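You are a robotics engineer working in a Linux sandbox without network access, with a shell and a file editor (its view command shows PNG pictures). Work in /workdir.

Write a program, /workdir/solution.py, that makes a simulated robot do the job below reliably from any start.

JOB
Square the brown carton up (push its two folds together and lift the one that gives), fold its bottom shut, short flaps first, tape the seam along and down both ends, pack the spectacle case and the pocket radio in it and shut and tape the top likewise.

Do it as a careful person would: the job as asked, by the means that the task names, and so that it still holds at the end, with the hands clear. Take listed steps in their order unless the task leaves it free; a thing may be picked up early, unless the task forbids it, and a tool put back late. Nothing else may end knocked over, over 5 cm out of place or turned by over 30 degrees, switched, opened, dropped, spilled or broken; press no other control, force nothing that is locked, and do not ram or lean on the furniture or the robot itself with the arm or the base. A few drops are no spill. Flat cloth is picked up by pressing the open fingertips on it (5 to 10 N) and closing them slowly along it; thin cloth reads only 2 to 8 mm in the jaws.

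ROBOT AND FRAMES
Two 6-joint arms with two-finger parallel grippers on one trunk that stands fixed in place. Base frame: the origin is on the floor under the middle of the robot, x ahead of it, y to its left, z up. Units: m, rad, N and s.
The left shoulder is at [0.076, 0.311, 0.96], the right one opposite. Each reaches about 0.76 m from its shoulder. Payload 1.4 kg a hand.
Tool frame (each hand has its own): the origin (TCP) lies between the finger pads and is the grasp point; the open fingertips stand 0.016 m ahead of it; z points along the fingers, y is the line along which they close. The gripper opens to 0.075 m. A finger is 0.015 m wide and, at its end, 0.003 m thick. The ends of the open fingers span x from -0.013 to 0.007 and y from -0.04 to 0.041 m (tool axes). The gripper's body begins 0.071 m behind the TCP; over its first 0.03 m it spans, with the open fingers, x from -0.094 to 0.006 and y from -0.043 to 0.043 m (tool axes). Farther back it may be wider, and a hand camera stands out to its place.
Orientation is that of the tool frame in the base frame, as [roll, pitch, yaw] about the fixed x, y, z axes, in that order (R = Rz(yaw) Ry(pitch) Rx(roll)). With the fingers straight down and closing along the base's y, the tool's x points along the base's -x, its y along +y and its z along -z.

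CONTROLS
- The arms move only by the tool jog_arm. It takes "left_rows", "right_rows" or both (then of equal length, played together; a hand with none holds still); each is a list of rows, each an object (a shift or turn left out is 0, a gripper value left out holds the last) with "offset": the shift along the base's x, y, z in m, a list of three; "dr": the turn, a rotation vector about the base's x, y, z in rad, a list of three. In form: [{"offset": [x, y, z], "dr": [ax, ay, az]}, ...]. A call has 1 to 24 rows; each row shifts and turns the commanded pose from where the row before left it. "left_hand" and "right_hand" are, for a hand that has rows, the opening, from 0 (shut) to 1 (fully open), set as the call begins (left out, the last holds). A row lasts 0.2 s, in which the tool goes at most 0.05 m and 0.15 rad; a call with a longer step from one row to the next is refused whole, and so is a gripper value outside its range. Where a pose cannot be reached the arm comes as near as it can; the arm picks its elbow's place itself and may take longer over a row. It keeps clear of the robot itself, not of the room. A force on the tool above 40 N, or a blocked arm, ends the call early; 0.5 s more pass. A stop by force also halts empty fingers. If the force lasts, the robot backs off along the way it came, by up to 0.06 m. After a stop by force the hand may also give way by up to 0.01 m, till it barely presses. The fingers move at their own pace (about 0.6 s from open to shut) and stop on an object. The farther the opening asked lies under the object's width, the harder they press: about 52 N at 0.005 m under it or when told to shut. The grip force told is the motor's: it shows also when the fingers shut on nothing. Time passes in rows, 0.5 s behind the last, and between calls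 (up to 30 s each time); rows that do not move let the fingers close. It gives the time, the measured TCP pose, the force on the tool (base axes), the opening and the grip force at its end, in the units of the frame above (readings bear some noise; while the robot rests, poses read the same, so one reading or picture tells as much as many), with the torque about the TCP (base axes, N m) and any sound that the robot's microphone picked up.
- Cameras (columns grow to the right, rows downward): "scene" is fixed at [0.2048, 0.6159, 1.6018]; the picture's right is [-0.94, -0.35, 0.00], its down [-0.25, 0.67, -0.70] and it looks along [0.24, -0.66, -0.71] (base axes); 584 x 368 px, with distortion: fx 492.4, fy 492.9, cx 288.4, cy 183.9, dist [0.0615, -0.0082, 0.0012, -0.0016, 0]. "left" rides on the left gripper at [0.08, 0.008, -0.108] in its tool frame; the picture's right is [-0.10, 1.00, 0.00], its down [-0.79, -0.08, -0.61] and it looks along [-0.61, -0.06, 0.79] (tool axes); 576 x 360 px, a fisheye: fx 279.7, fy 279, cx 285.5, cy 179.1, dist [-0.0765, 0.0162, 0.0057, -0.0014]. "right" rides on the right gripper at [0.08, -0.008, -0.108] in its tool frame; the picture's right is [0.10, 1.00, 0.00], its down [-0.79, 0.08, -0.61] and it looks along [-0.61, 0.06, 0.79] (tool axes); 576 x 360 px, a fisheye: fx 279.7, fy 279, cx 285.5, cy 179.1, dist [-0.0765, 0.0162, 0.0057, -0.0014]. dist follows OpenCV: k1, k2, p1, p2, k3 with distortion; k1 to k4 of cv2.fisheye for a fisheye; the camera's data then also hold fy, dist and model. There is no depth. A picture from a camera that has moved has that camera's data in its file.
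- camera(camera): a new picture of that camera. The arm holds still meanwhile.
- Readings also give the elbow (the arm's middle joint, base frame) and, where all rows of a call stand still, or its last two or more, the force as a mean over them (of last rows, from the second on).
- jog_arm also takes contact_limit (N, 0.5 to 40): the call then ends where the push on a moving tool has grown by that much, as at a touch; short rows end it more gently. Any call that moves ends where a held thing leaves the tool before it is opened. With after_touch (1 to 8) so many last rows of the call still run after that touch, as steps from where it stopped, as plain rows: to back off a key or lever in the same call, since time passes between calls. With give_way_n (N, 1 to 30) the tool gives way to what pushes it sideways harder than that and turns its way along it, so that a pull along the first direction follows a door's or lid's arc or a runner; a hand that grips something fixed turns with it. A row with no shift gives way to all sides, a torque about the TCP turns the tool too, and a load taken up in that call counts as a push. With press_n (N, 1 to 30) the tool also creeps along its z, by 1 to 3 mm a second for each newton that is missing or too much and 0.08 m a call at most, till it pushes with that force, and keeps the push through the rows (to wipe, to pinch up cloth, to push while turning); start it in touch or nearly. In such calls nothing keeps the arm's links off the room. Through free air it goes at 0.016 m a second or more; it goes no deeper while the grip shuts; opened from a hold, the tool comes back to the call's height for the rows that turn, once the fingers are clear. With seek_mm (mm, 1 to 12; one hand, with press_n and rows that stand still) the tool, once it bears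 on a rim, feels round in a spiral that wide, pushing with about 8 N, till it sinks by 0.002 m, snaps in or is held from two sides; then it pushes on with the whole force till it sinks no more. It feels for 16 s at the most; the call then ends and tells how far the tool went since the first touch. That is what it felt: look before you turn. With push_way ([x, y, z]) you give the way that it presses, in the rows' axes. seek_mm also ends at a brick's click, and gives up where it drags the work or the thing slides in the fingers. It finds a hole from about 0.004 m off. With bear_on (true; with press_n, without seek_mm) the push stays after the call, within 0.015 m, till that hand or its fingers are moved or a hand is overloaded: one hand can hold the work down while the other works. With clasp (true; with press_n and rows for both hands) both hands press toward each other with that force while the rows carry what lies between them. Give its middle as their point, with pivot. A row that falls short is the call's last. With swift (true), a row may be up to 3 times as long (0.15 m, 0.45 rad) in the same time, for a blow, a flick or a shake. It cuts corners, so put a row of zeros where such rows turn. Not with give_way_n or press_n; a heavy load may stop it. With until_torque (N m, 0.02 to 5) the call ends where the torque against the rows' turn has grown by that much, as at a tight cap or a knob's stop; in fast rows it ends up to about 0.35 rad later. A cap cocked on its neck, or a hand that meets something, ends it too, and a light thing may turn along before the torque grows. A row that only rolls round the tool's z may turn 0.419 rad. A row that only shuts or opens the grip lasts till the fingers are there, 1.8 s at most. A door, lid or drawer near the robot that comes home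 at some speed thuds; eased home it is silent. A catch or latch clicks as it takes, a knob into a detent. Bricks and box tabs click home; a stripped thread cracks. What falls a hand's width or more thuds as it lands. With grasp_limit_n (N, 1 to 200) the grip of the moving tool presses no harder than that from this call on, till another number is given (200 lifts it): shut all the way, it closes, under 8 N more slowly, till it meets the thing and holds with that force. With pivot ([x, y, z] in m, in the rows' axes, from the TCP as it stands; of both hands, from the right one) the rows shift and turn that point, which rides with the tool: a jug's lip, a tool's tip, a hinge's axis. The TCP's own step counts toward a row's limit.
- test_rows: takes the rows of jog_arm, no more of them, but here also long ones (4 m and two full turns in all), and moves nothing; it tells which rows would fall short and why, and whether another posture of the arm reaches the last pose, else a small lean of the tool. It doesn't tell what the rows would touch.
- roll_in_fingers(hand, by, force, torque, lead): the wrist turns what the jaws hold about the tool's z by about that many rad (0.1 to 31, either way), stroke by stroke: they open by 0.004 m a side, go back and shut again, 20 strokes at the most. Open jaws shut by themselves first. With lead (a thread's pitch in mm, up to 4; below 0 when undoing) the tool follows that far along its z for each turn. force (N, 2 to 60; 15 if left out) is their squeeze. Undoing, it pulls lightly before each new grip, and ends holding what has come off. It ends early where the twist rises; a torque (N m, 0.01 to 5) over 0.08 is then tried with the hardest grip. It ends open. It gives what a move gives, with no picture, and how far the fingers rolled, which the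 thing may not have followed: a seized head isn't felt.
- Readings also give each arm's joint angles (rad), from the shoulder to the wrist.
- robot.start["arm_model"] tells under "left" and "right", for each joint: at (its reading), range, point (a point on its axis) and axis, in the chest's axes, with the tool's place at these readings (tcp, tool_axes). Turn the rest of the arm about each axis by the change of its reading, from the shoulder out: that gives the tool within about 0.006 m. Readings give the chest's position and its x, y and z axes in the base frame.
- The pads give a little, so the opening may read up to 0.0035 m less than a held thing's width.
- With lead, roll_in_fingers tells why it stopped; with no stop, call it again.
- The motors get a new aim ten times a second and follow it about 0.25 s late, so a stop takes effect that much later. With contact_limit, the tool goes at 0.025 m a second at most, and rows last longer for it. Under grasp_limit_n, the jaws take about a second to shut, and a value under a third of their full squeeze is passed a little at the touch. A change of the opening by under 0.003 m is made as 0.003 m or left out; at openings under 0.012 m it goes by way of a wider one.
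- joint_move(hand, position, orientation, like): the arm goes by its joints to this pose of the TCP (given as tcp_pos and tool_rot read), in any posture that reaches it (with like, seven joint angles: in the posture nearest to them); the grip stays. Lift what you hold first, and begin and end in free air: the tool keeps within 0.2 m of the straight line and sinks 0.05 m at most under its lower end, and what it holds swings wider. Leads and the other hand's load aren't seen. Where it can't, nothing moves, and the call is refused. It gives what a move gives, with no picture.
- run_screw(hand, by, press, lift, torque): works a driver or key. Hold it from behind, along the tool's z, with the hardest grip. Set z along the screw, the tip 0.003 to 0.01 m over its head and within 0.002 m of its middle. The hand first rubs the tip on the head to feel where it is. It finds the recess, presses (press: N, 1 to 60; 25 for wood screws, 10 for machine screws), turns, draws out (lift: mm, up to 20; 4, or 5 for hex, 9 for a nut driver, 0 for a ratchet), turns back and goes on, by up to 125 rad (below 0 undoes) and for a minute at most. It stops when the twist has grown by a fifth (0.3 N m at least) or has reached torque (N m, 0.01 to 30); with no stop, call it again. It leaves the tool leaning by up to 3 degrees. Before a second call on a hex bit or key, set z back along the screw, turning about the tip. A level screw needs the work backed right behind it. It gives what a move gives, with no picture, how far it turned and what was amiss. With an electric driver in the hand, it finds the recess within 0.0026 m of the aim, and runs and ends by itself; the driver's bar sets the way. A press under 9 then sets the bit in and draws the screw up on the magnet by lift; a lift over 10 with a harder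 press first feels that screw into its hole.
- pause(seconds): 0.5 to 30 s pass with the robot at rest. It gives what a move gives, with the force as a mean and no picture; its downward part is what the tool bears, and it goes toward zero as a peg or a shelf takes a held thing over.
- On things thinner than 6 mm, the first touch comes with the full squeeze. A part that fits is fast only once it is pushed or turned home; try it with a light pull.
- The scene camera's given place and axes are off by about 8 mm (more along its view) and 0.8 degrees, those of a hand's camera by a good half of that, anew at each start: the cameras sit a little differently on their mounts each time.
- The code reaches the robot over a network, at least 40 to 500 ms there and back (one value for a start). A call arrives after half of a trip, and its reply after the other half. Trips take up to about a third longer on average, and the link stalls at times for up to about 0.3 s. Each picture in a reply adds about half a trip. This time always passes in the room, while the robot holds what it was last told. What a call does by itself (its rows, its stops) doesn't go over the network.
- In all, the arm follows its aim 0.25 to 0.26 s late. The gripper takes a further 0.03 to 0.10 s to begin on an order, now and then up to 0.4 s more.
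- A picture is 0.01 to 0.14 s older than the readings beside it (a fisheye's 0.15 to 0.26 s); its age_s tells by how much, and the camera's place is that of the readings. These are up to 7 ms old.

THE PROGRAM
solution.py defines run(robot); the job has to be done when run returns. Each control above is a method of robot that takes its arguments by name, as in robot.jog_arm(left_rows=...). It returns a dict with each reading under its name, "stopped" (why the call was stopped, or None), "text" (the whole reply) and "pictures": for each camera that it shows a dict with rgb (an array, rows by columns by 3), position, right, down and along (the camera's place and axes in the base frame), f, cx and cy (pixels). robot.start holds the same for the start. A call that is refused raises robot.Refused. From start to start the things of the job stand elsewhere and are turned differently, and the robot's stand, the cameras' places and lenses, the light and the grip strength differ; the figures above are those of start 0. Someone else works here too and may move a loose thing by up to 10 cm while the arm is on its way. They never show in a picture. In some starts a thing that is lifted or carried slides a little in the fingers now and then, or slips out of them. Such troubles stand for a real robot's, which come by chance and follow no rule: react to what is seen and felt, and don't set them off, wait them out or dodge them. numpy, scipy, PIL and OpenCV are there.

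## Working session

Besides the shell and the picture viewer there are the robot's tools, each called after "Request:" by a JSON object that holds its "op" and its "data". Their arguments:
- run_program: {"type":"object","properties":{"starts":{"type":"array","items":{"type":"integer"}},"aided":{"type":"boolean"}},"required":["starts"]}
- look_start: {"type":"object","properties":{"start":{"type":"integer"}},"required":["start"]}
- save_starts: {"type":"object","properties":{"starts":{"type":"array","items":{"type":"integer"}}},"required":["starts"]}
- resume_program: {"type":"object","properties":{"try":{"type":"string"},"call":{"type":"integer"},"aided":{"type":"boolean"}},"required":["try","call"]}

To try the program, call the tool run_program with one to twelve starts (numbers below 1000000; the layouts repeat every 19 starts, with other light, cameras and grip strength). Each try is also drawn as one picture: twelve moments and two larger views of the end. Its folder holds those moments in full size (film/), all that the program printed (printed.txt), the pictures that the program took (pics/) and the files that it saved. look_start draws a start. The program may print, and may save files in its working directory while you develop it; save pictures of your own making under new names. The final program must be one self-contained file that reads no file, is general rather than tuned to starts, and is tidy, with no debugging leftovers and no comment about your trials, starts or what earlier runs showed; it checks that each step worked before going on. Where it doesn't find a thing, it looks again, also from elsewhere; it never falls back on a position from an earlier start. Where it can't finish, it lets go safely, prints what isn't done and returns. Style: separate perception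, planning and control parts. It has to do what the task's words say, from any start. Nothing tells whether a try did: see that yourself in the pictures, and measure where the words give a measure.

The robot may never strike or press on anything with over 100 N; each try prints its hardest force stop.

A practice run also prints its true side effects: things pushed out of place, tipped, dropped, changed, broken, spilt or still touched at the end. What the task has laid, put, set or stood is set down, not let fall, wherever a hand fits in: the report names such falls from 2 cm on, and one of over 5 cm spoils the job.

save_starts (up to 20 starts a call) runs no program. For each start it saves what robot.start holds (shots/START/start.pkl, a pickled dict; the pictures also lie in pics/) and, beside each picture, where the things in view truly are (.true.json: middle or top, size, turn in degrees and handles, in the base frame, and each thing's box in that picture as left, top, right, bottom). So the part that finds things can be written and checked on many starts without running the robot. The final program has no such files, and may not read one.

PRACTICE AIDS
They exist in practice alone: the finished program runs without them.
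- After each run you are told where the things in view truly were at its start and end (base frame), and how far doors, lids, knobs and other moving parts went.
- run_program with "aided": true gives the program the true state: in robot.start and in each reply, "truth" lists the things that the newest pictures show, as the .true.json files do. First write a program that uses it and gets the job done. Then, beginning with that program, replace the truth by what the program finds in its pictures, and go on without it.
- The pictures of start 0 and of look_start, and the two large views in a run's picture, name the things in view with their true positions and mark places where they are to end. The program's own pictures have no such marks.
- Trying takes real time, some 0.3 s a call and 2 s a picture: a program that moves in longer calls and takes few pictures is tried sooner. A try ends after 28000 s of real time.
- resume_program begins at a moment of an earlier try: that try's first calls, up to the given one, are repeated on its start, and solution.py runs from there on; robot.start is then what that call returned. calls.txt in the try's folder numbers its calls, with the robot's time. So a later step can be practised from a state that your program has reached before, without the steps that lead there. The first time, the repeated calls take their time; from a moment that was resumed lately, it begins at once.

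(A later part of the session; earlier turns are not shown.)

```bash
cd /workdir; cat dev/src/5_planning*
```

```text
# ======================================================================================================================
# Planning
# ======================================================================================================================
@dataclass(frozen=True, eq=False)
class Aim:
    """The tool's point `at` (in its own frame) is to be at `point`, pushing with `force`."""
    point: np.ndarray
    axes: np.ndarray
    force: np.ndarray = field(default_factory=ZERO.copy)
    at: np.ndarray = field(default_factory=TIP.copy)

    def pose(self):
        return self.point - self.axes @ self.at, self.axes

    def moved(self, shift, force=ZERO):
        return Aim(self.point + shift, self.axes, force, self.at)


def poses_of(aims):
    return tuple(map(np.array, zip(*(aim.pose() for aim in aims))))


def room(spheres, boxes, other=None):
    """The free distance round each sphere: to the table, the trunk, the boxes and the other arm's spheres."""
    centres = spheres[..., :3]
    free = np.minimum(centres[..., 2] - TABLE, box_distance(centres, boxes + [TRUNK]))
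    if other is not None:
        free = np.minimum(free, sphere_distance(centres, other) - np.minimum(1.5 * spheres[..., 3], 0.025))
    return free - spheres[..., 3]


def route(arm, start, goal, shape, boxes, other):
    """Joint angles to pass through on the way to the goal, or None. Near its ends the way may be as tight as they."""
    levers = np.array([0.45, 0.45, 0.35, 0.2, 0.2, 0.08])
    steps = np.linspace(0, 1, 17)[:, None]
    rng = np.random.default_rng(0)

    def far(a, b):
        return norm((a - b) * levers)

    def free(q):
        return room(arm.spheres(q, shape), boxes, other).min(-1)

    at_start, at_goal = free(start) - 0.002, free(goal) - 0.002

    def clear(q):
        need = np.minimum(0.03, np.minimum(at_start + 0.15 * far(q, start), at_goal + 0.15 * far(q, goal)))
        return (free(q) >= need) & (arm.solve(*arm.pose(q))[1] > 0)

    def joined(a, b):
        return clear(a[..., None, :] + (b - a)[..., None, :] * steps[1:-1]).all(-1)

    if joined(start, goal):
        return [goal]
    firsts = seconds = np.empty((0, 6))
    for spread in (0.2, 0.35, 0.5, 0.6, 0.8, 0.8):
        vias = start + (goal - start) * rng.random((200, 1)) + spread * rng.normal(size=(200, 6))
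        vias = np.clip(vias, arm.LOW + 0.1, arm.HIGH - 0.1)
        vias = vias[clear(vias)]
        out, home = joined(start, vias), joined(goal, vias)
        if (out & home).any():
            vias = vias[out & home]
            return [vias[np.argmin(far(vias, start) + far(vias, goal))], goal]
        firsts, seconds = np.vstack([firsts, vias[out]]), np.vstack([seconds, vias[home]])
        if len(firsts) and len(seconds):
            length = far(firsts, start)[:, None] + far(firsts[:, None], seconds) + far(seconds, goal)
            i, j = np.unravel_index(np.argsort(length, axis=None)[:120], length.shape)
            good = np.flatnonzero(joined(firsts[i], seconds[j]))
            if len(good):
                return [firsts[i[good[0]]], seconds[j[good[0]]], goal]
    return None


def viewpoint(hand, target, wanted, boxes, other):
    """An aim from which the hand's camera has the target in the free part of its picture, near the wanted place."""
    arm, place, shape = ARMS[hand], camera_mount(hand)[0], hand_spheres(OPEN)

    def poses(p):
        eye = wanted + p[:, :3]
        sight = unit(target - eye)
        axes = frame(sight, unit(arm.base - target) * [1, 1, 0] - 0.5 * UP) @ about(2, p[:, 3]) @ about(1, 0.3 + p[:, 4])
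        return eye - axes @ place, axes

    def score(p):
        q, margin = arm.solve(*poses(p))
        ease = np.minimum(margin / 0.2, room(arm.spheres(q, shape), boxes, other).min(-1) / 0.045)
        return np.minimum(ease, 1) - 2 * norm(p[:, :3]) - 0.05 * np.abs(p[:, 3]) - 6 * p[:, 4] ** 2

    tcp, axes = poses(maximise(score, np.zeros(5), [0.05, 0.05, 0.05, 0.5, 0.06])[1][None])
    return Aim(tcp[0], axes[0], at=ZERO)


def ease(hand, tcp, axes, scenes, shape, other=None):
    """How easily a hand takes a row of poses, each among its own boxes: 1 is ample, below 0 it cannot."""
    q, margin = ARMS[hand].solve(tcp, axes)
    spheres = ARMS[hand].spheres(q, shape)
    free = np.stack([room(spheres[..., k, :, :], boxes, other) for k, boxes in enumerate(scenes)], -2)
    from_tips = np.r_[norm((shape[:, :3] - TIP) * [1, 0, 1]), np.ones(len(Arm.LINK_RADII))]
    return np.minimum(np.minimum(margin / 0.35, (free / np.minimum(0.25 * from_tips, 0.02)).min(-1)), 1.2)


def overall(eases):
    return eases.min(-1) + 0.1 * eases.mean(-1)


ATTITUDES = np.array([tool(yaw, tilt, roll) for yaw in range(0, 360, 20) for tilt in (10, 28, 46, 64, 80)
                      for roll in range(0, 360, 30)])


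def attitude(hand, points, shares, scenes, other=None, tilt=90, spin=ZERO):
    """The easiest axes for a shut hand whose tip goes through the points, as a function of the share of the way.

    On the way the hand turns by about the rotation vector `spin`. Also gives how easy it is.
    """
    points, shape = np.array(points), hand_spheres(0)

    def rate(axes):
        eases = ease(hand, points - axes @ TIP, axes, scenes, shape, other)
        return overall(eases - 3 * np.maximum(cos(tilt) + axes[..., 2, 2], 0))

    def varied(seed, p, shares):
        turn = (p[..., None, 3:] + spin / 2) * (2 * np.clip(shares, 0, 1)[:, None] - 1)
        return turned(turn) @ turned(p[..., None, :3]) @ seed

    tried = varied(ATTITUDES[:, None], np.zeros(6), shares)
    reached = np.argsort(-ARMS[hand].solve(points - tried @ TIP, tried)[1].min(-1))[:300]
    seeds, scores, best = ATTITUDES[reached], rate(tried[reached]), []
    for _ in range(3):
        seed = seeds[np.argmax(scores)]
        scores[(seeds * seed).sum((1, 2)) > 2.2] = -np.inf
        best.append((*maximise(lambda p: rate(varied(seed, p, shares)) - (0.15 + 0.7 * norm(spin)) * norm(p[:, 3:]),
                               np.zeros(6), [0.2] * 3 + [0.12] * 3), seed))
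    score, p, seed = max(best, key=lambda found: found[0])
    note('attitude', hand, score, np.degrees(2 * p[3:] + spin))
    return (lambda share: varied(seed, p, [share])[0]), score


def footing(carton, world):
    """How well a carton is placed: 1 if it is well on the table and clear of the other things, below 0 if it is not."""
    hull = carton.hull()[0]
    inside = carton.x - world.front - (0.06 if carton.lying or carton.shut else np.abs(hull.axes[0]) @ hull.half)
    return min(inside, *(plan_distance(hull, box) for box in world.surroundings())) / 0.018


class Squaring:
    """The aims that raise the walls of a lying carton: the left hand backs its left fold, the right drives the other."""
    TIP_CORNERS = lattice((-0.013, 0.007), (-0.003, 0.003), 0.016)

    def __init__(self, carton):
        self.carton, self.along = carton, carton.along
        self.left_fold = carton.place + TABLE * UP - (HALF_LENGTH + HALF_WIDTH * cos(carton.corner)) * self.along
        for self.left_swing in (10, -8, -18):
            if ARMS['left'].solve(*self.backing(0).pose())[1] > 0.4:
                break
        for self.right_swing in (0, 10, 20, 30):
            if ARMS['right'].solve(*self.ramping(12, 0.03).pose())[1] > 0.25:
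                break

    def right_fold(self, corner):
        return self.left_fold + 2 * (HALF_LENGTH + HALF_WIDTH * cos(corner)) * self.along + 2 * HALF_WIDTH * sin(corner) * UP

    def raised(self, corner):
        """The carton with its left fold where it is and its walls at another angle."""
        place = self.left_fold + (HALF_LENGTH + HALF_WIDTH * cos(corner)) * self.along
        return replace(self.carton.at(place, self.carton.yaw), corner=corner)

    def nudge(self, point, side, swing, tilt, lean, force):
        """The tips' lowest corner is at the point's height and their leading corner over it."""
        axes = tool(self.carton.yaw + 90 - side * swing, tilt) @ about(0, np.radians(side * lean))
        corners = self.TIP_CORNERS @ axes.T
        leading = corners[np.argmax(corners @ (side * self.along + 0.3 * UP))]
        return Aim(point - [leading[0], leading[1], corners[:, 2].min()] + axes @ TIP, axes, force)

    def backing(self, corner, off=0.0, up=0.0, force=ZERO):
        point = self.left_fold - off * self.along + up * UP
        return self.nudge(point, 1, self.left_swing, 5, np.interp(corner, [20, 90], [33, 42]), force)

    def prising(self, corner, off=0.0, up=0.002, force=ZERO):
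        """The tips' corner on the right fold, low enough for a push toward the left fold to lift it."""
        share = np.clip((corner - 15) / 30, 0, 1)
        point = self.right_fold(corner) + off * self.along + (up - 0.005 * min(1, corner / 10)) * UP
        return self.nudge(point, -1, 30 * (1 - share), 28 + 4 * share, 15 + 27 * share, force)

    def ramping(self, corner, off=0.0, up=0.0, force=ZERO):
        """The sloping back of the shut fingers under the raised right fold."""
        lean, back = np.interp(corner, [12, 95, 125], [28, 0, -5]), heading(self.carton.yaw - self.right_swing)
        axes = frame(-UP * cos(lean) - back * sin(lean) + (0.3 + self.right_swing / 150) * self.carton.across, back)
        point = self.right_fold(corner) + (off + 0.002) * self.along + (2 * CARD + up) * UP
        return Aim(point, axes, force, np.array([-0.031, 0, -0.001]))

    def ease(self, boxes):
        stations = {'left': [self.backing(0, 0.02), self.backing(90)],
                    'right': [self.prising(0, 0.02), self.prising(14, 0.035), self.ramping(12, 0.025), self.ramping(50),
                              self.ramping(90), self.ramping(135)]}
        worst = np.inf
        for hand, aims in stations.items():
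            q, margin = ARMS[hand].solve(*poses_of(aims))
            spheres = ARMS[hand].spheres(q, hand_spheres(0))
            free = box_distance(spheres[..., :3], boxes + [TRUNK]) - spheres[..., 3]
            worst = min(worst, margin.min() / 0.25, free.min() / 0.015)
        return min(worst, 1) + (self.left_swing - self.right_swing) / 300


def squaring_place(world):
    """The nearest place at which the flat carton can be squared with ease."""
    carton, boxes = world.carton, world.surroundings()

    def rate(x, y, yaw):
        there = carton.at((x, y), yaw)
        way = norm(there.place - carton.place) + 0.003 * abs(yaw - carton.yaw)
        return min(Squaring(there).ease(boxes), footing(there, world)) - 0.8 * way

    score, best = maximise(lambda p: np.array([rate(*row) for row in p]), [min(carton.x, 0.48), carton.y, -90],
                           [0.025, 0.03, 8], 40, 6)
    note('squaring place', score, best, rate(carton.x, carton.y, carton.yaw), Squaring(carton.at(best, best[2])).left_swing, Squaring(carton.at(best, best[2])).right_swing)
    return carton if rate(carton.x, carton.y, carton.yaw) > score - 0.3 else carton.at(best, best[2])


def pinching(centre, axes, wall, angle, slant, side, reach):
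    """The TCP and the tool's axes for fingers astride a long flap of a carton with that middle and those axes.

    The fingers slant to the right in the flap's plane; they are `side` along the flap and `reach` from its hinge.
    """
    out = OUTWARD[wall][1]
    flap = about(0, np.radians(out * angle))
    point = np.stack(np.broadcast_arrays(side, out * CARD / 2, reach), -1)
    own = [0, out * HALF_WIDTH, HALF_HEIGHT] + np.einsum('...ij,...j->...i', flap, point)
    return centre + own @ axes.T, axes @ flap @ about(1, np.radians(180 - slant))


class Upending:
    """How the left hand stands a lying carton up: by its upper flap, about its far lower edge, just above the table.

    A pinch is given by the fingers' slant in the flap's plane, their place along the flap and the flap's first bend.
    """
    GAP, REACH = 0.044, 0.053

    def __init__(self, carton, target, pinch=None):
        self.carton, self.target, self.pinch = carton, target, pinch

    def pose(self, share):
        """The carton's middle and axes."""
        carton, target = self.carton, self.target
        start, end = carton.place + carton.depth * carton.across, target.place - SIDE * target.across
        moved = np.interp(share, [0.1, 0.75], [0, 1])
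        edge = start + moved * (end - start) + (TABLE + np.interp(share, [0, 0.1, 0.8, 1], [0, 0.018, 0.018, 0])) * UP
        axes = yawed(carton.toward(target, moved).yaw) @ about(0, np.radians(np.interp(share, [0.03, 0.9], [90, 0])))
        return edge + axes @ [0, SIDE, carton.depth], axes

    def tool_pose(self, share, back, pinch):
        """The TCP and the tool's axes for rows of pinches; the bend also makes up for the carton's sag on the way."""
        slant, side, bend = np.moveaxis(np.clip(pinch, (0, -0.05, 0), (75, 0.05, 18)), -1, 0)
        bend = bend * np.interp(share, [0, 0.3], [1, 0]) + np.interp(share, [0, 0.3, 0.85, 1], [0, 6, 8, 0])
        return pinching(*self.pose(share), FAR, -bend, slant, side - back / 2, self.REACH + back)

    def aim(self, share, back=0.0, force=ZERO):
        return Aim(*self.tool_pose(share, back, self.pinch), force, ZERO)

    def astride(self, back):
        """The open fingers on either side of the unbent flap."""
        return Aim(self.tool_pose(0, back, self.pinch * [1, 1, 0.3])[0], self.aim(0).axes, at=ZERO)

    def choose_pinch(self, boxes):
        stations = ((0, 0.06), (0, 0), (0.3, 0), (0.6, 0), (0.85, 0), (1, 0), (1, 0.06))
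        parts = [part for number, part in enumerate(self.carton.own_parts()) if number not in (3 * FAR, 3 * FAR + 1)]
        scenes = [boxes + placed(parts, *self.pose(share)) for share, _ in stations]

        def rate(pinches):
            tcp, axes = (np.stack(part, 1) for part in zip(*(self.tool_pose(*at, pinches) for at in stations)))
            eases = ease('left', tcp, axes, scenes, hand_spheres(self.GAP))
            return overall(np.minimum(eases, 1)) - np.abs(pinches) @ [0, 4, 0.01]

        score, self.pinch = maximise(rate, (55, -0.01, 12), (10, 0.015, 5), 40, 5)
        note('upending', score, self.pinch * [1, 1000, 1])
        return self


class Creasing:
    """How the left hand bends a long flap in by its left corner. That takes no push, so the carton stays where it is."""
    GAP, DEEPEST, RESTING = 0.036, 62, 32

    def __init__(self, carton, wall, slant=None):
        self.carton, self.wall, self.slant = carton, wall, slant

    def tool_pose(self, angle, back, slant):
        return pinching(self.carton.centre, self.carton.axes, self.wall, angle, slant, -0.092 - back * sin(slant),
                        0.055 + back * cos(slant))

    def aim(self, angle, back=0.0, force=ZERO):
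        return Aim(*self.tool_pose(angle, back, self.slant), force, ZERO)

    def choose_slant(self, boxes, other):
        stations, slants = ((0, 0.06), (0, 0), (30, 0), (self.DEEPEST, 0), (self.RESTING, 0.06)), np.arange(40, 91, 2.0)
        boxes = boxes + [part for number, part in enumerate(self.carton.parts()) if number != 3 * self.wall + 1]
        tcp, axes = (np.stack(part, 1) for part in zip(*(self.tool_pose(*at, slants) for at in stations)))
        scores = overall(ease('left', tcp, axes, [boxes] * len(stations), hand_spheres(CARD), other))
        note('creasing', scores.max(), slants[np.argmax(scores)])
        self.slant = slants[np.argmax(scores)]
        return self


@dataclass(frozen=True, eq=False)
class Grasp:
    """How the tool sits on a kind of thing: the TCP and the tool's axes in the thing's own frame."""
    kind: type
    point: np.ndarray
    axes: np.ndarray

    def in_tool(self, points):
        return (points - self.point) @ self.axes

    def shape(self):
        """Spheres round the hand and the thing, in the tool frame."""
        spheres = self.kind.own_spheres()
        spheres[:, :3] = self.in_tool(spheres[:, :3])
        return np.vstack([hand_spheres(self.kind.width), spheres])

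    def on(self, thing, up=0.0, force=ZERO):
        """The aim that holds the thing where it is, or above that."""
        return Aim(thing.centre + up * UP, thing.axes @ self.axes, force, self.in_tool(ZERO))


CARRYING = Grasp(Gun, ZERO, tool(0, 20))
TAPING = Grasp(Gun, ZERO, tool(0, 10, 180))


class Seam:
    """The way of the tape over a standing carton, from its right end to its left.

    A station is the roller's place along the carton and above its top, and the dip of the gun's nose.
    """
    WALL, OVER, LOW = END + Gun.ROLLER_RADIUS, Gun.ROLLER_RADIUS, -0.045
    START = [(0.175, -0.01, 80), (0.155, LOW, 80), (WALL, LOW, 80), (WALL, 0.0, 80), (0.07, OVER, 72)]
    MIDDLE = [(0.03, OVER, 52), (-0.02, OVER, 40)]
    FINISH = [(-0.07, OVER, 35), (-0.11, OVER, 30), (-WALL, -0.01, 28), (-WALL, LOW, 28), (-WALL, LOW, 56)]

    def __init__(self, carton):
        self.carton, self.along = carton, carton.along
        self.tilt = np.interp(norm((carton.top - ARMS['left'].base) * [1, 1, 0]) + 0.3 * (carton.top[2] - 0.905),
                              [0.58, 0.7], [38, 60])

    def rolling(self, along, up, dip, push=0.0, lift=0.0, grasp=TAPING):
        gun = frame(-self.carton.across, self.along * cos(dip) - UP * sin(dip))
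        return Aim(self.carton.top + along * self.along + up * UP, gun @ grasp.axes, push * self.along + lift * UP,
                   grasp.in_tool(Gun.ROLLER))

    def pressing(self, up=0.0, force=ZERO):
        """The left hand's open fingers on both long flaps."""
        return Aim(self.carton.top - 0.025 * self.along + up * UP, tool(self.carton.yaw, self.tilt), force)

    def swept(self, stations):
        """Spheres round the right arm and the gun at the stations."""
        q = ARMS['right'].solve(*poses_of([self.rolling(*station) for station in stations]))[0]
        return ARMS['right'].spheres(q, TAPING.shape()).reshape(-1, 4)

    def ease(self, boxes):
        aims = [self.rolling(*station) for station in self.START + self.MIDDLE + self.FINISH]
        taping = ease('right', *poses_of(aims), [boxes] * len(aims), TAPING.shape())
        pressing = ease('left', *poses_of([self.pressing(), self.pressing(0.07)]), [boxes] * 2, hand_spheres(0.05),
                        self.swept(self.START[:-1]))
        return min(taping.min(), pressing.min())

    def steadying(self, boxes):
        """Where the left fingertips can hold the carton down, near its middle and clear of the tape gun's finish."""
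        carton, other, shape = self.carton, self.swept(self.FINISH), hand_spheres(0)

        def aims(p):
            offsets = np.clip(p[:, :2], [-0.085, 0], [0.07, 0.06])
            points = carton.top + offsets @ np.array([self.along, carton.across]) + 0.002 * UP
            return points, tool(carton.yaw + p[:, 2], p[:, 3], p[:, 4]), np.abs(offsets) @ [1.5, 4]

        def rate(p):
            points, axes, aside = aims(p)
            eases = ease('left', (points - axes @ TIP)[:, None], axes[:, None], [boxes + carton.hull()], shape, other)
            return np.minimum(eases[:, 0], 1) - aside - 0.3 * axes[:, 2, 2]

        score, best = max((maximise(rate, [-0.04, 0.03, swing, 45, roll], [0.04, 0.03, 25, 12, 35], 80, 10)
                           for swing, roll in ((-30, 0), (-50, 60), (-50, -60))), key=lambda found: found[0])
        points, axes, _ = aims(best[None])
        note('steadying', score, best)
        return Aim(points[0], axes[0])


class Stroke(namedtuple('Stroke', 'wall side angle hold', defaults=[0])):
    """A fingertip's push on a flap: how far aside from its middle, and to which angle.

    With `hold`, the flap comes to lie on something at about that angle, and the tip then bears on it that much harder.
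    """

    def angle_at(self, carton, bend):
        return min(carton.flaps[self.wall] + bend, self.angle)

    def touch(self, carton, bend, off=0.0):
        """The fingertip's place when the flap is bent by so much, and the flap's normal."""
        angle = self.angle_at(carton, bend)
        reach = np.interp(angle, [0, 50, 140], [0.064, 0.058, 0.042])
        point, normal = carton.on_flap(self.wall, angle, reach, self.side)
        return point + off * normal, normal

    def holds(self, carton, bend):
        return self.hold > 0 and carton.flaps[self.wall] + bend > self.angle + 1

    def force(self, carton, bend):
        """The push on the flap; on an upright one it also bears down, which keeps the carton from sliding."""
        angle, normal = self.angle_at(carton, bend), self.touch(carton, bend)[1]
        push = np.interp(angle - carton.flaps[self.wall], [0, 25, 100, 150], [1, 3, 3.5, 5]) * (1 if self.wall < NEAR else 1.4)
        return -push * (normal + 0.25 * max(cos(angle), 0) * UP) - self.hold * self.holds(carton, bend) * UP


def full_bend(carton, strokes):
    return max(stroke.angle - carton.flaps[stroke.wall] for stroke in strokes.values())


def folding_attitude(hand, carton, strokes, boxes, other=None):
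    """A hand's attitude for its stroke. Unless the other hand's spheres are given, it keeps to its half of the carton.

    A hand that is to hold a short flap leaves room for the far flap to be folded.
    """
    stroke, shares, offs = strokes[hand], (0, 0, 0.25, 0.5, 0.75, 1), (0.025, 0.004, 0.004, 0.004, 0.004, 0.004)
    if other is None:
        boxes = boxes + [Box(carton.centre - SIDES[hand] * 0.092 * carton.along, carton.axes, np.array([0.1, 0.14, 0.4]))]
    bends = np.multiply(shares, full_bend(carton, {hand: stroke}))
    scenes = [boxes + carton.folded({s.wall: s.angle_at(carton, bend) for s in strokes.values()}).parts() for bend in bends]
    if stroke.hold and stroke.wall < NEAR:
        scenes[-1] += [carton.folded({FAR: angle}).parts()[3 * FAR + 1] for angle in (20, 35, 50, Creasing.DEEPEST)]
    return attitude(hand, [stroke.touch(carton, bend, off)[0] for bend, off in zip(bends, offs)], shares, scenes, other)


def easiest_strokes(carton, choices, boxes, others):
    """The first choice of strokes that is easy enough, else the easiest; and the hands' attitudes for it."""
    best = (-np.inf,)
    for strokes in choices:
        found = {hand: folding_attitude(hand, carton, strokes, boxes, others.get(hand)) for hand in strokes}
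        score = min(score for _, score in found.values())
        note('strokes', list(strokes.values()), [score for _, score in found.values()])
        if score > best[0]:
            best = score, strokes, {hand: axes for hand, (axes, _) in found.items()}
        if score > 0.7:
            break
    return best[1:]


def folding_place(carton, world):
    """Where, and how turned, both hands reach the standing carton's short flaps with ease."""
    def rate(x, y, yaw):
        return min(footing(carton.at((x, y), yaw), world), 1) - np.hypot(3 * (x - 0.42), 2 * (y + 0.13)) - 0.015 * abs(yaw + 80)

    score, best = maximise(lambda p: np.array([rate(*row) for row in p]), [0.44, -0.16, -80], [0.03, 0.05, 4], 48, 6)
    note('folding place', score, best)
    return carton.at(best, best[2])


def taping_place(carton, world):
    """Where, and how turned, the standing carton is best taped."""
    boxes = world.surroundings(Gun.name)
    shut = carton.folded(dict.fromkeys(range(4), 90))

    def rate(x, y, yaw):
        there = shut.at((x, y), yaw)
        placing = min(footing(there, world), (x - world.front - 0.07) / 0.02)
        return min(Seam(there).ease(boxes), placing, 1) - 1.5 * np.hypot(x - 0.44, y + 0.14) - 0.005 * abs(yaw + 47)

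    score, best = maximise(lambda p: np.array([rate(*row) for row in p]), [0.45, -0.16, -47], [0.025, 0.04, 6], 32, 5)
    note('taping place', score, best)
    return carton.at(best, best[2])


def tipping_place(carton, world):
    """Where the standing carton is best tipped away from the robot."""
    def rate(x, y, yaw):
        there = carton.at((x, y), yaw)
        lying = Carton(*(there.place + 0.04 * there.across)[:2], yaw, shut=True)
        edge = x - carton.depth * there.across[0] - END * abs(there.along[0]) - world.front
        placing = min(footing(there, world), footing(lying, world), edge / 0.02 + 2.5, 1)
        return placing - 2 * np.hypot(x - 0.43, y + 0.12) - 0.015 * abs(yaw + 78)

    score, best = maximise(lambda p: np.array([rate(*row) for row in p]), [0.45, -0.15, -78], [0.03, 0.04, 6], 48, 6)
    note('tipping place', score, best)
    return carton.at(best, best[2])


def parking_place(gun, work, world):
    """Where the tape gun can be laid down from the carrying grasp and taken in the taping grasp, clear of the work."""
    boxes, body = world.surroundings(Gun.name), Gun.own_spheres()[:, :3]

    def rate(x, y, yaw):
        there = gun.at((x, y), yaw)
        aims = [grasp.on(there, up) for grasp in (CARRYING, TAPING) for up in (0, 0.09)]
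        way = np.array([body @ yawed(on.yaw).T + on.centre for on in (gun.toward(there, t) for t in (0.3, 0.6, 1))])
        clear = min((norm((way[-1] - work.place)[:, :2]).min() - 0.17) / 0.05, box_distance(way, boxes).min() / 0.04,
                    (x - world.front - 0.04) / 0.05)
        eases = ease('right', *poses_of(aims), [boxes] * len(aims), hand_spheres(0.055))
        return min(eases.min(), clear, 1) - norm(there.place - gun.place) - 0.002 * abs(yaw - gun.yaw)

    score, best = maximise(lambda p: np.array([rate(*row) for row in p]), [gun.x, gun.y - 0.03, 55], [0.03, 0.04, 15], 40, 6)
    note('parking place', score, best)
    return gun.at(best, best[2])


class Packing:
    """How the left hand stands an item in the carton: toward its right end, clear of the left flap's sweep.

    The item is gripped near that end, so that the hand's camera fits in too, and leans so that the fingers do.
    """
    BERTHS = {Case: (0.028, 0.023, 10, 0.038), Radio: (0.042, -0.032, -10, 0.025)}

    def __init__(self, kind, turn=0):
        self.kind, self.turn = kind, turn
        self.along, self.across, self.lean, ahead = self.BERTHS[kind]
        self.grasp = Grasp(kind, ahead * heading(turn) + (kind.half[2] - 0.013) * UP, tool(turn, 38))

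    def way(self, carton):
        """The item over the flaps, within them, and in its place."""
        stations = ((self.kind.half[0] - 0.093, 0.6, 0.187), (self.along, 0.8, 0.135), (self.along, 1, 2 * CARD + 0.002))
        return [self.kind(*(carton.place + along * carton.along + share * self.across * carton.across)[:2],
                          carton.yaw + self.turn, TABLE + up, share * self.lean * cos(self.turn))
                for along, share, up in stations]

    def ease(self, stations, boxes):
        aims = [self.grasp.on(item) for item in stations]
        return ease('left', *poses_of(aims), [boxes] * len(aims), hand_spheres(self.kind.width + 0.01)).min()


def packing_for(item, world):
    """The way round in which the item is more easily taken."""
    stations, boxes = [item, replace(item, base=item.base + 0.08)], world.surroundings(item.name)
    note('packing for', [Packing(type(item), turn).ease(stations, boxes) for turn in (0, 180)])
    return max((Packing(type(item), turn) for turn in (0, 180)), key=lambda packing: packing.ease(stations, boxes))


def packing_place(carton, world):
    """Where the open carton is within easy reach of the left hand."""
    boxes = world.surroundings()

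    def rate(x, y, yaw):
        there = carton.at((x, y), yaw)
        reach = min(Packing(kind).ease(Packing(kind).way(there), boxes) for kind in Packing.BERTHS)
        return min(reach, footing(there, world), 1) - 1.5 * np.hypot(x - 0.44, y + 0.12) - 0.005 * abs(yaw + 55)

    score, best = maximise(lambda p: np.array([rate(*row) for row in p]), [0.42, -0.14, -55], [0.04, 0.05, 10], 48, 6)
    note('packing place', score, best)
    return carton.at(best, best[2])
```

```bash
cd /workdir; cat dev/src/6_control*
```

```text
# ======================================================================================================================
# Control
# ======================================================================================================================
class Arms:
    """Drives the soft arms. Their commands lead the aims by what the wanted force, the load and friction take."""
    MOST_BIAS = np.array([0.04, 0.04, 0.04, 0.1, 0.1, 0.1])

    def __init__(self, robot, calibration):
        self.robot, self.calibration, self.reading = robot, calibration, robot.start
        self.command = {hand: read_pose(self.reading, hand) for hand in HANDS}
        self.aim = {hand: Aim(*self.pose(hand), at=ZERO) for hand in HANDS}
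        self.bias = {hand: np.zeros(6) for hand in HANDS}
        self.load = {hand: None for hand in HANDS}
        self.sounds = ''

    def pose(self, hand):
        offsets, shift = self.calibration.offsets(hand)
        tcp, axes = ARMS[hand].pose(read_joints(self.reading, hand) + offsets)
        return tcp + shift, axes

    def point(self, hand, at=TIP):
        tcp, axes = self.pose(hand)
        return tcp + axes @ at

    def joints(self, hand):
        return ARMS[hand].solve(*self.pose(hand))[0]

    def gap(self, hand):
        return self.reading[hand + '_finger_gap']

    def shape(self, hand, gap=0.0):
        """Spheres round the hand and what it carries, in the tool frame."""
        return self.load[hand].shape() if self.load[hand] else hand_spheres(max(gap, self.gap(hand)))

    def spheres(self, hand):
        return ARMS[hand].spheres(self.joints(hand), self.shape(hand))

    def call(self, control, **arguments):
        reply = getattr(self.robot, control)(**arguments)
        if 'left_tcp_pos' in reply:
            self.reading = reply
        self.sounds += str(reply.get('heard', ''))
        return reply

    def wait(self, seconds):
        self.call('pause', seconds=seconds)

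    def follow(self, paths, step, **options):
        """Takes the commands of the hands through their lists of poses, in rows of at most `step`."""
        rows = {hand: [] for hand in paths}
        last = {hand: self.command[hand] for hand in paths}
        for poses in zip(*paths.values()):
            moves = [(tcp - last[hand][0], turn_between(last[hand][1], axes)) for hand, (tcp, axes) in zip(paths, poses)]
            count = int(max(max(norm(shift) / step, norm(turn) / 0.145) for shift, turn in moves)) + 1
            for hand, (shift, turn) in zip(paths, moves):
                rows[hand] += [{'offset': (shift / count).tolist(), 'dr': (turn / count).tolist()}] * count
            last = dict(zip(paths, poses))
        for first in range(0, max(map(len, rows.values())), 24):
            reply = self.call('jog_arm', **{hand + '_rows': rows[hand][first:first + 24] for hand in rows}, **options)
            if reply['stopped'] or any('out of reach' in key for key in reply):
                for hand in HANDS if reply['stopped'] else paths:
                    self.command[hand] = read_pose(self.reading, hand)
                raise Halted(reply['stopped'] or 'a pose was out of reach')
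        self.command.update(last)

    def lead(self, hand, aim):
        """The command that brings the tool to an aim."""
        arm, load = ARMS[hand], self.load[hand]
        offsets, shift = self.calibration.offsets(hand)
        q = arm.solve(*aim.moved(-shift).pose())[0]
        ahead = self.bias[hand] - offsets + arm.lead(q, aim.at, aim.force)
        if load:
            ahead = ahead + arm.lead(q, load.in_tool(load.kind.MASS_CENTRE), load.kind.WEIGHT * UP)
        return arm.pose(np.clip(q + ahead, arm.LOW + 0.01, arm.HIGH - 0.01))

    def send(self, aims, step=0.02, **options):
        """Moves each hand through its list of aims. Gives how far each is off its last aim."""
        self.aim.update({hand: path[-1] for hand, path in aims.items()})
        self.follow({hand: [self.lead(hand, aim) for aim in path] for hand, path in aims.items()}, step, **options)
        return {hand: self.point(hand, path[-1].at) - path[-1].point for hand, path in aims.items()}

    def learn(self, hand, excused=ZERO):
        """Takes most of the hand's error into its commands, but for the part that is due to what it touches."""
        wanted = ARMS[hand].solve(*self.aim[hand].moved(excused).pose())[0]
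        self.bias[hand] = np.clip(self.bias[hand] + 0.7 * (wanted - self.joints(hand)), -self.MOST_BIAS, self.MOST_BIAS)

    def sweep(self, aims_at, values, step=0.02):
        """Moves the hands through the aims that a function gives them for each of the values."""
        stations = [aims_at(value) for value in values]
        return self.send({hand: [aims[hand] for aims in stations] for hand in stations[0]}, step)

    def track(self, aims_at, values, step=0.02, feel=ZERO):
        """Sweeps and learns; in the direction `feel` the hands' places are left to what they touch."""
        errors = self.sweep(aims_at, values, step)
        for hand, error in errors.items():
            self.learn(hand, feel * (error @ feel))
        return errors

    def reach(self, aims, step=0.02, within=0.003):
        """Goes straight to one aim for each hand, in free air, and trims."""
        for _ in range(3):
            errors = self.track(lambda _: aims, range(2), step)
            if max(norm(error) for error in errors.values()) < within:
                break

    def grip(self, hand, gap, rows=5, **options):
        self.follow({hand: [self.command[hand]] * rows}, 0.01, **{hand + '_hand': gap / OPEN}, **options)

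    def travel(self, hand, aim, boxes, gap=None):
        """Goes to an aim round the boxes and the other arm; the fingers go to `gap` on the way."""
        arm, here = ARMS[hand], self.joints(hand)
        goal, margin = arm.solve(*aim.pose())
        way = route(arm, here, goal, self.shape(hand, gap or 0.0), boxes, self.spheres(OTHER[hand]))
        if margin < 0 or way is None:
            raise Trouble(f'the {hand} hand finds no way to {aim.point.round(2)}')
        path = []
        for there in way:
            tcp, axes = arm.pose(np.linspace(here, there, 11))
            rows = max(norm(np.diff(tcp, axis=0)).max() / 0.04, norm(turn_between(axes[:-1], axes[1:])).max() / 0.125)
            path += [Aim(*arm.pose(q), at=ZERO) for q in np.linspace(here, there, int(10 * rows) + 2)[1:]]
            here = there
        self.bias[hand] = np.zeros(6)
        self.send({hand: path[:-1] + [aim]}, 0.048, **({} if gap is None else {hand + '_hand': gap / OPEN}))


class Eyes:
    """Takes the pictures and keeps the world up to date with them."""

    def __init__(self, arms, world):
        self.arms, self.world, self.calibration, self.tints = arms, world, arms.calibration, {}

    def view(self, name, picture, reading):
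        joints = {hand: read_joints(reading, hand) for hand in HANDS}
        robot = np.vstack([ARMS[hand].spheres(joints[hand], self.arms.shape(hand)) for hand in HANDS])
        view = View(name, picture, joints.get(name), robot, self.tints.get(name))
        self.tints[name] = view.tint
        return self.calibration.correct(view)

    def shoot(self, names=HANDS + ('scene',)):
        self.arms.wait(0.5)
        return [self.view(name, self.arms.call('camera', camera=name)['pictures'][name], self.arms.reading)
                for name in names]

    def first_views(self):
        """New views and those from the start; the open fingers in them tell where the hands' cameras sit."""
        start = self.arms.robot.start
        views = self.shoot()
        views += [self.view(name, picture, start) for name, picture in start['pictures'].items()]
        for hand in HANDS:
            self.calibration.mount[hand] = mount_shift(hand, [view for view in views if view.name == hand])
        return [self.calibration.correct(view) for view in views]

    def survey(self, views):
        """Looks for all things anywhere on the table. Tells whether those of the job were found."""
        things = [search(views, Carton(0.48, -0.2, -90, corner=2), (0.2, 0.35, 90))[0],
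                  search(views, Gun(0.48, -0.45, 0), (0.2, 0.45, 180))[0]]
        for view in views:
            if view.name in HANDS:
                align(view, things)
        things = [sighting.thing for sighting in self.calibration.fit(views, things, [], (14, 10, 7, 5, 3, 3))]
        views = [self.calibration.correct(view) for view in views]
        radio = search(views, Radio(0.48, 0.15, 0), (0.2, 0.3, 90))[0]
        things += [radio, search(views, Case(radio.x, radio.y, radio.yaw), (0.2, 0.2, 90))[0]]
        sightings = self.calibration.fit(views, things, [])
        carton, gun, radio, case = (sighting.thing for sighting in sightings)
        tray = search(views, Tray(*(radio.place + case.place)[:2] / 2, case.yaw), (0.06, 0.06, 30))[0]
        leaflet = search(views, Leaflet(0.7, -0.15, -90), (0.18, 0.3, 40))[0]
        carton = carton.at(carton.place, wrap(carton.yaw + 90, 180) - 90)
        for thing in (carton, gun.at(gun.place, wrap(gun.yaw)), radio, case, tray, leaflet):
            self.world.put(thing)
        self.world.front = front_edge(views)
        note('survey', [s.agreement for s in sightings], self.world.things, self.world.front)
        return all(sighting.agreement > 0.45 for sighting in sightings)

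    def locate(self, name, views):
        """Fits a thing where it should be, else near there. Tells whether it was found."""
        thing, screens = self.world.things[name], self.world.obstacles(name)
        for spread in (None, (0.12, 0.12, 35)):
            views = [self.calibration.correct(view) for view in views]
            guess = search(views, thing, spread)[0] if spread else thing
            sighting = self.calibration.fit(views, [guess], screens, (20, 14, 9, 6, 4, 3))[0]
            note('locate', name, sighting.agreement, sighting.doubt, sighting.thing)
            if sighting.agreement > 0.6 and sighting.doubt < 0.009:
                self.world.put(sighting.thing)
                return True
        return False
```

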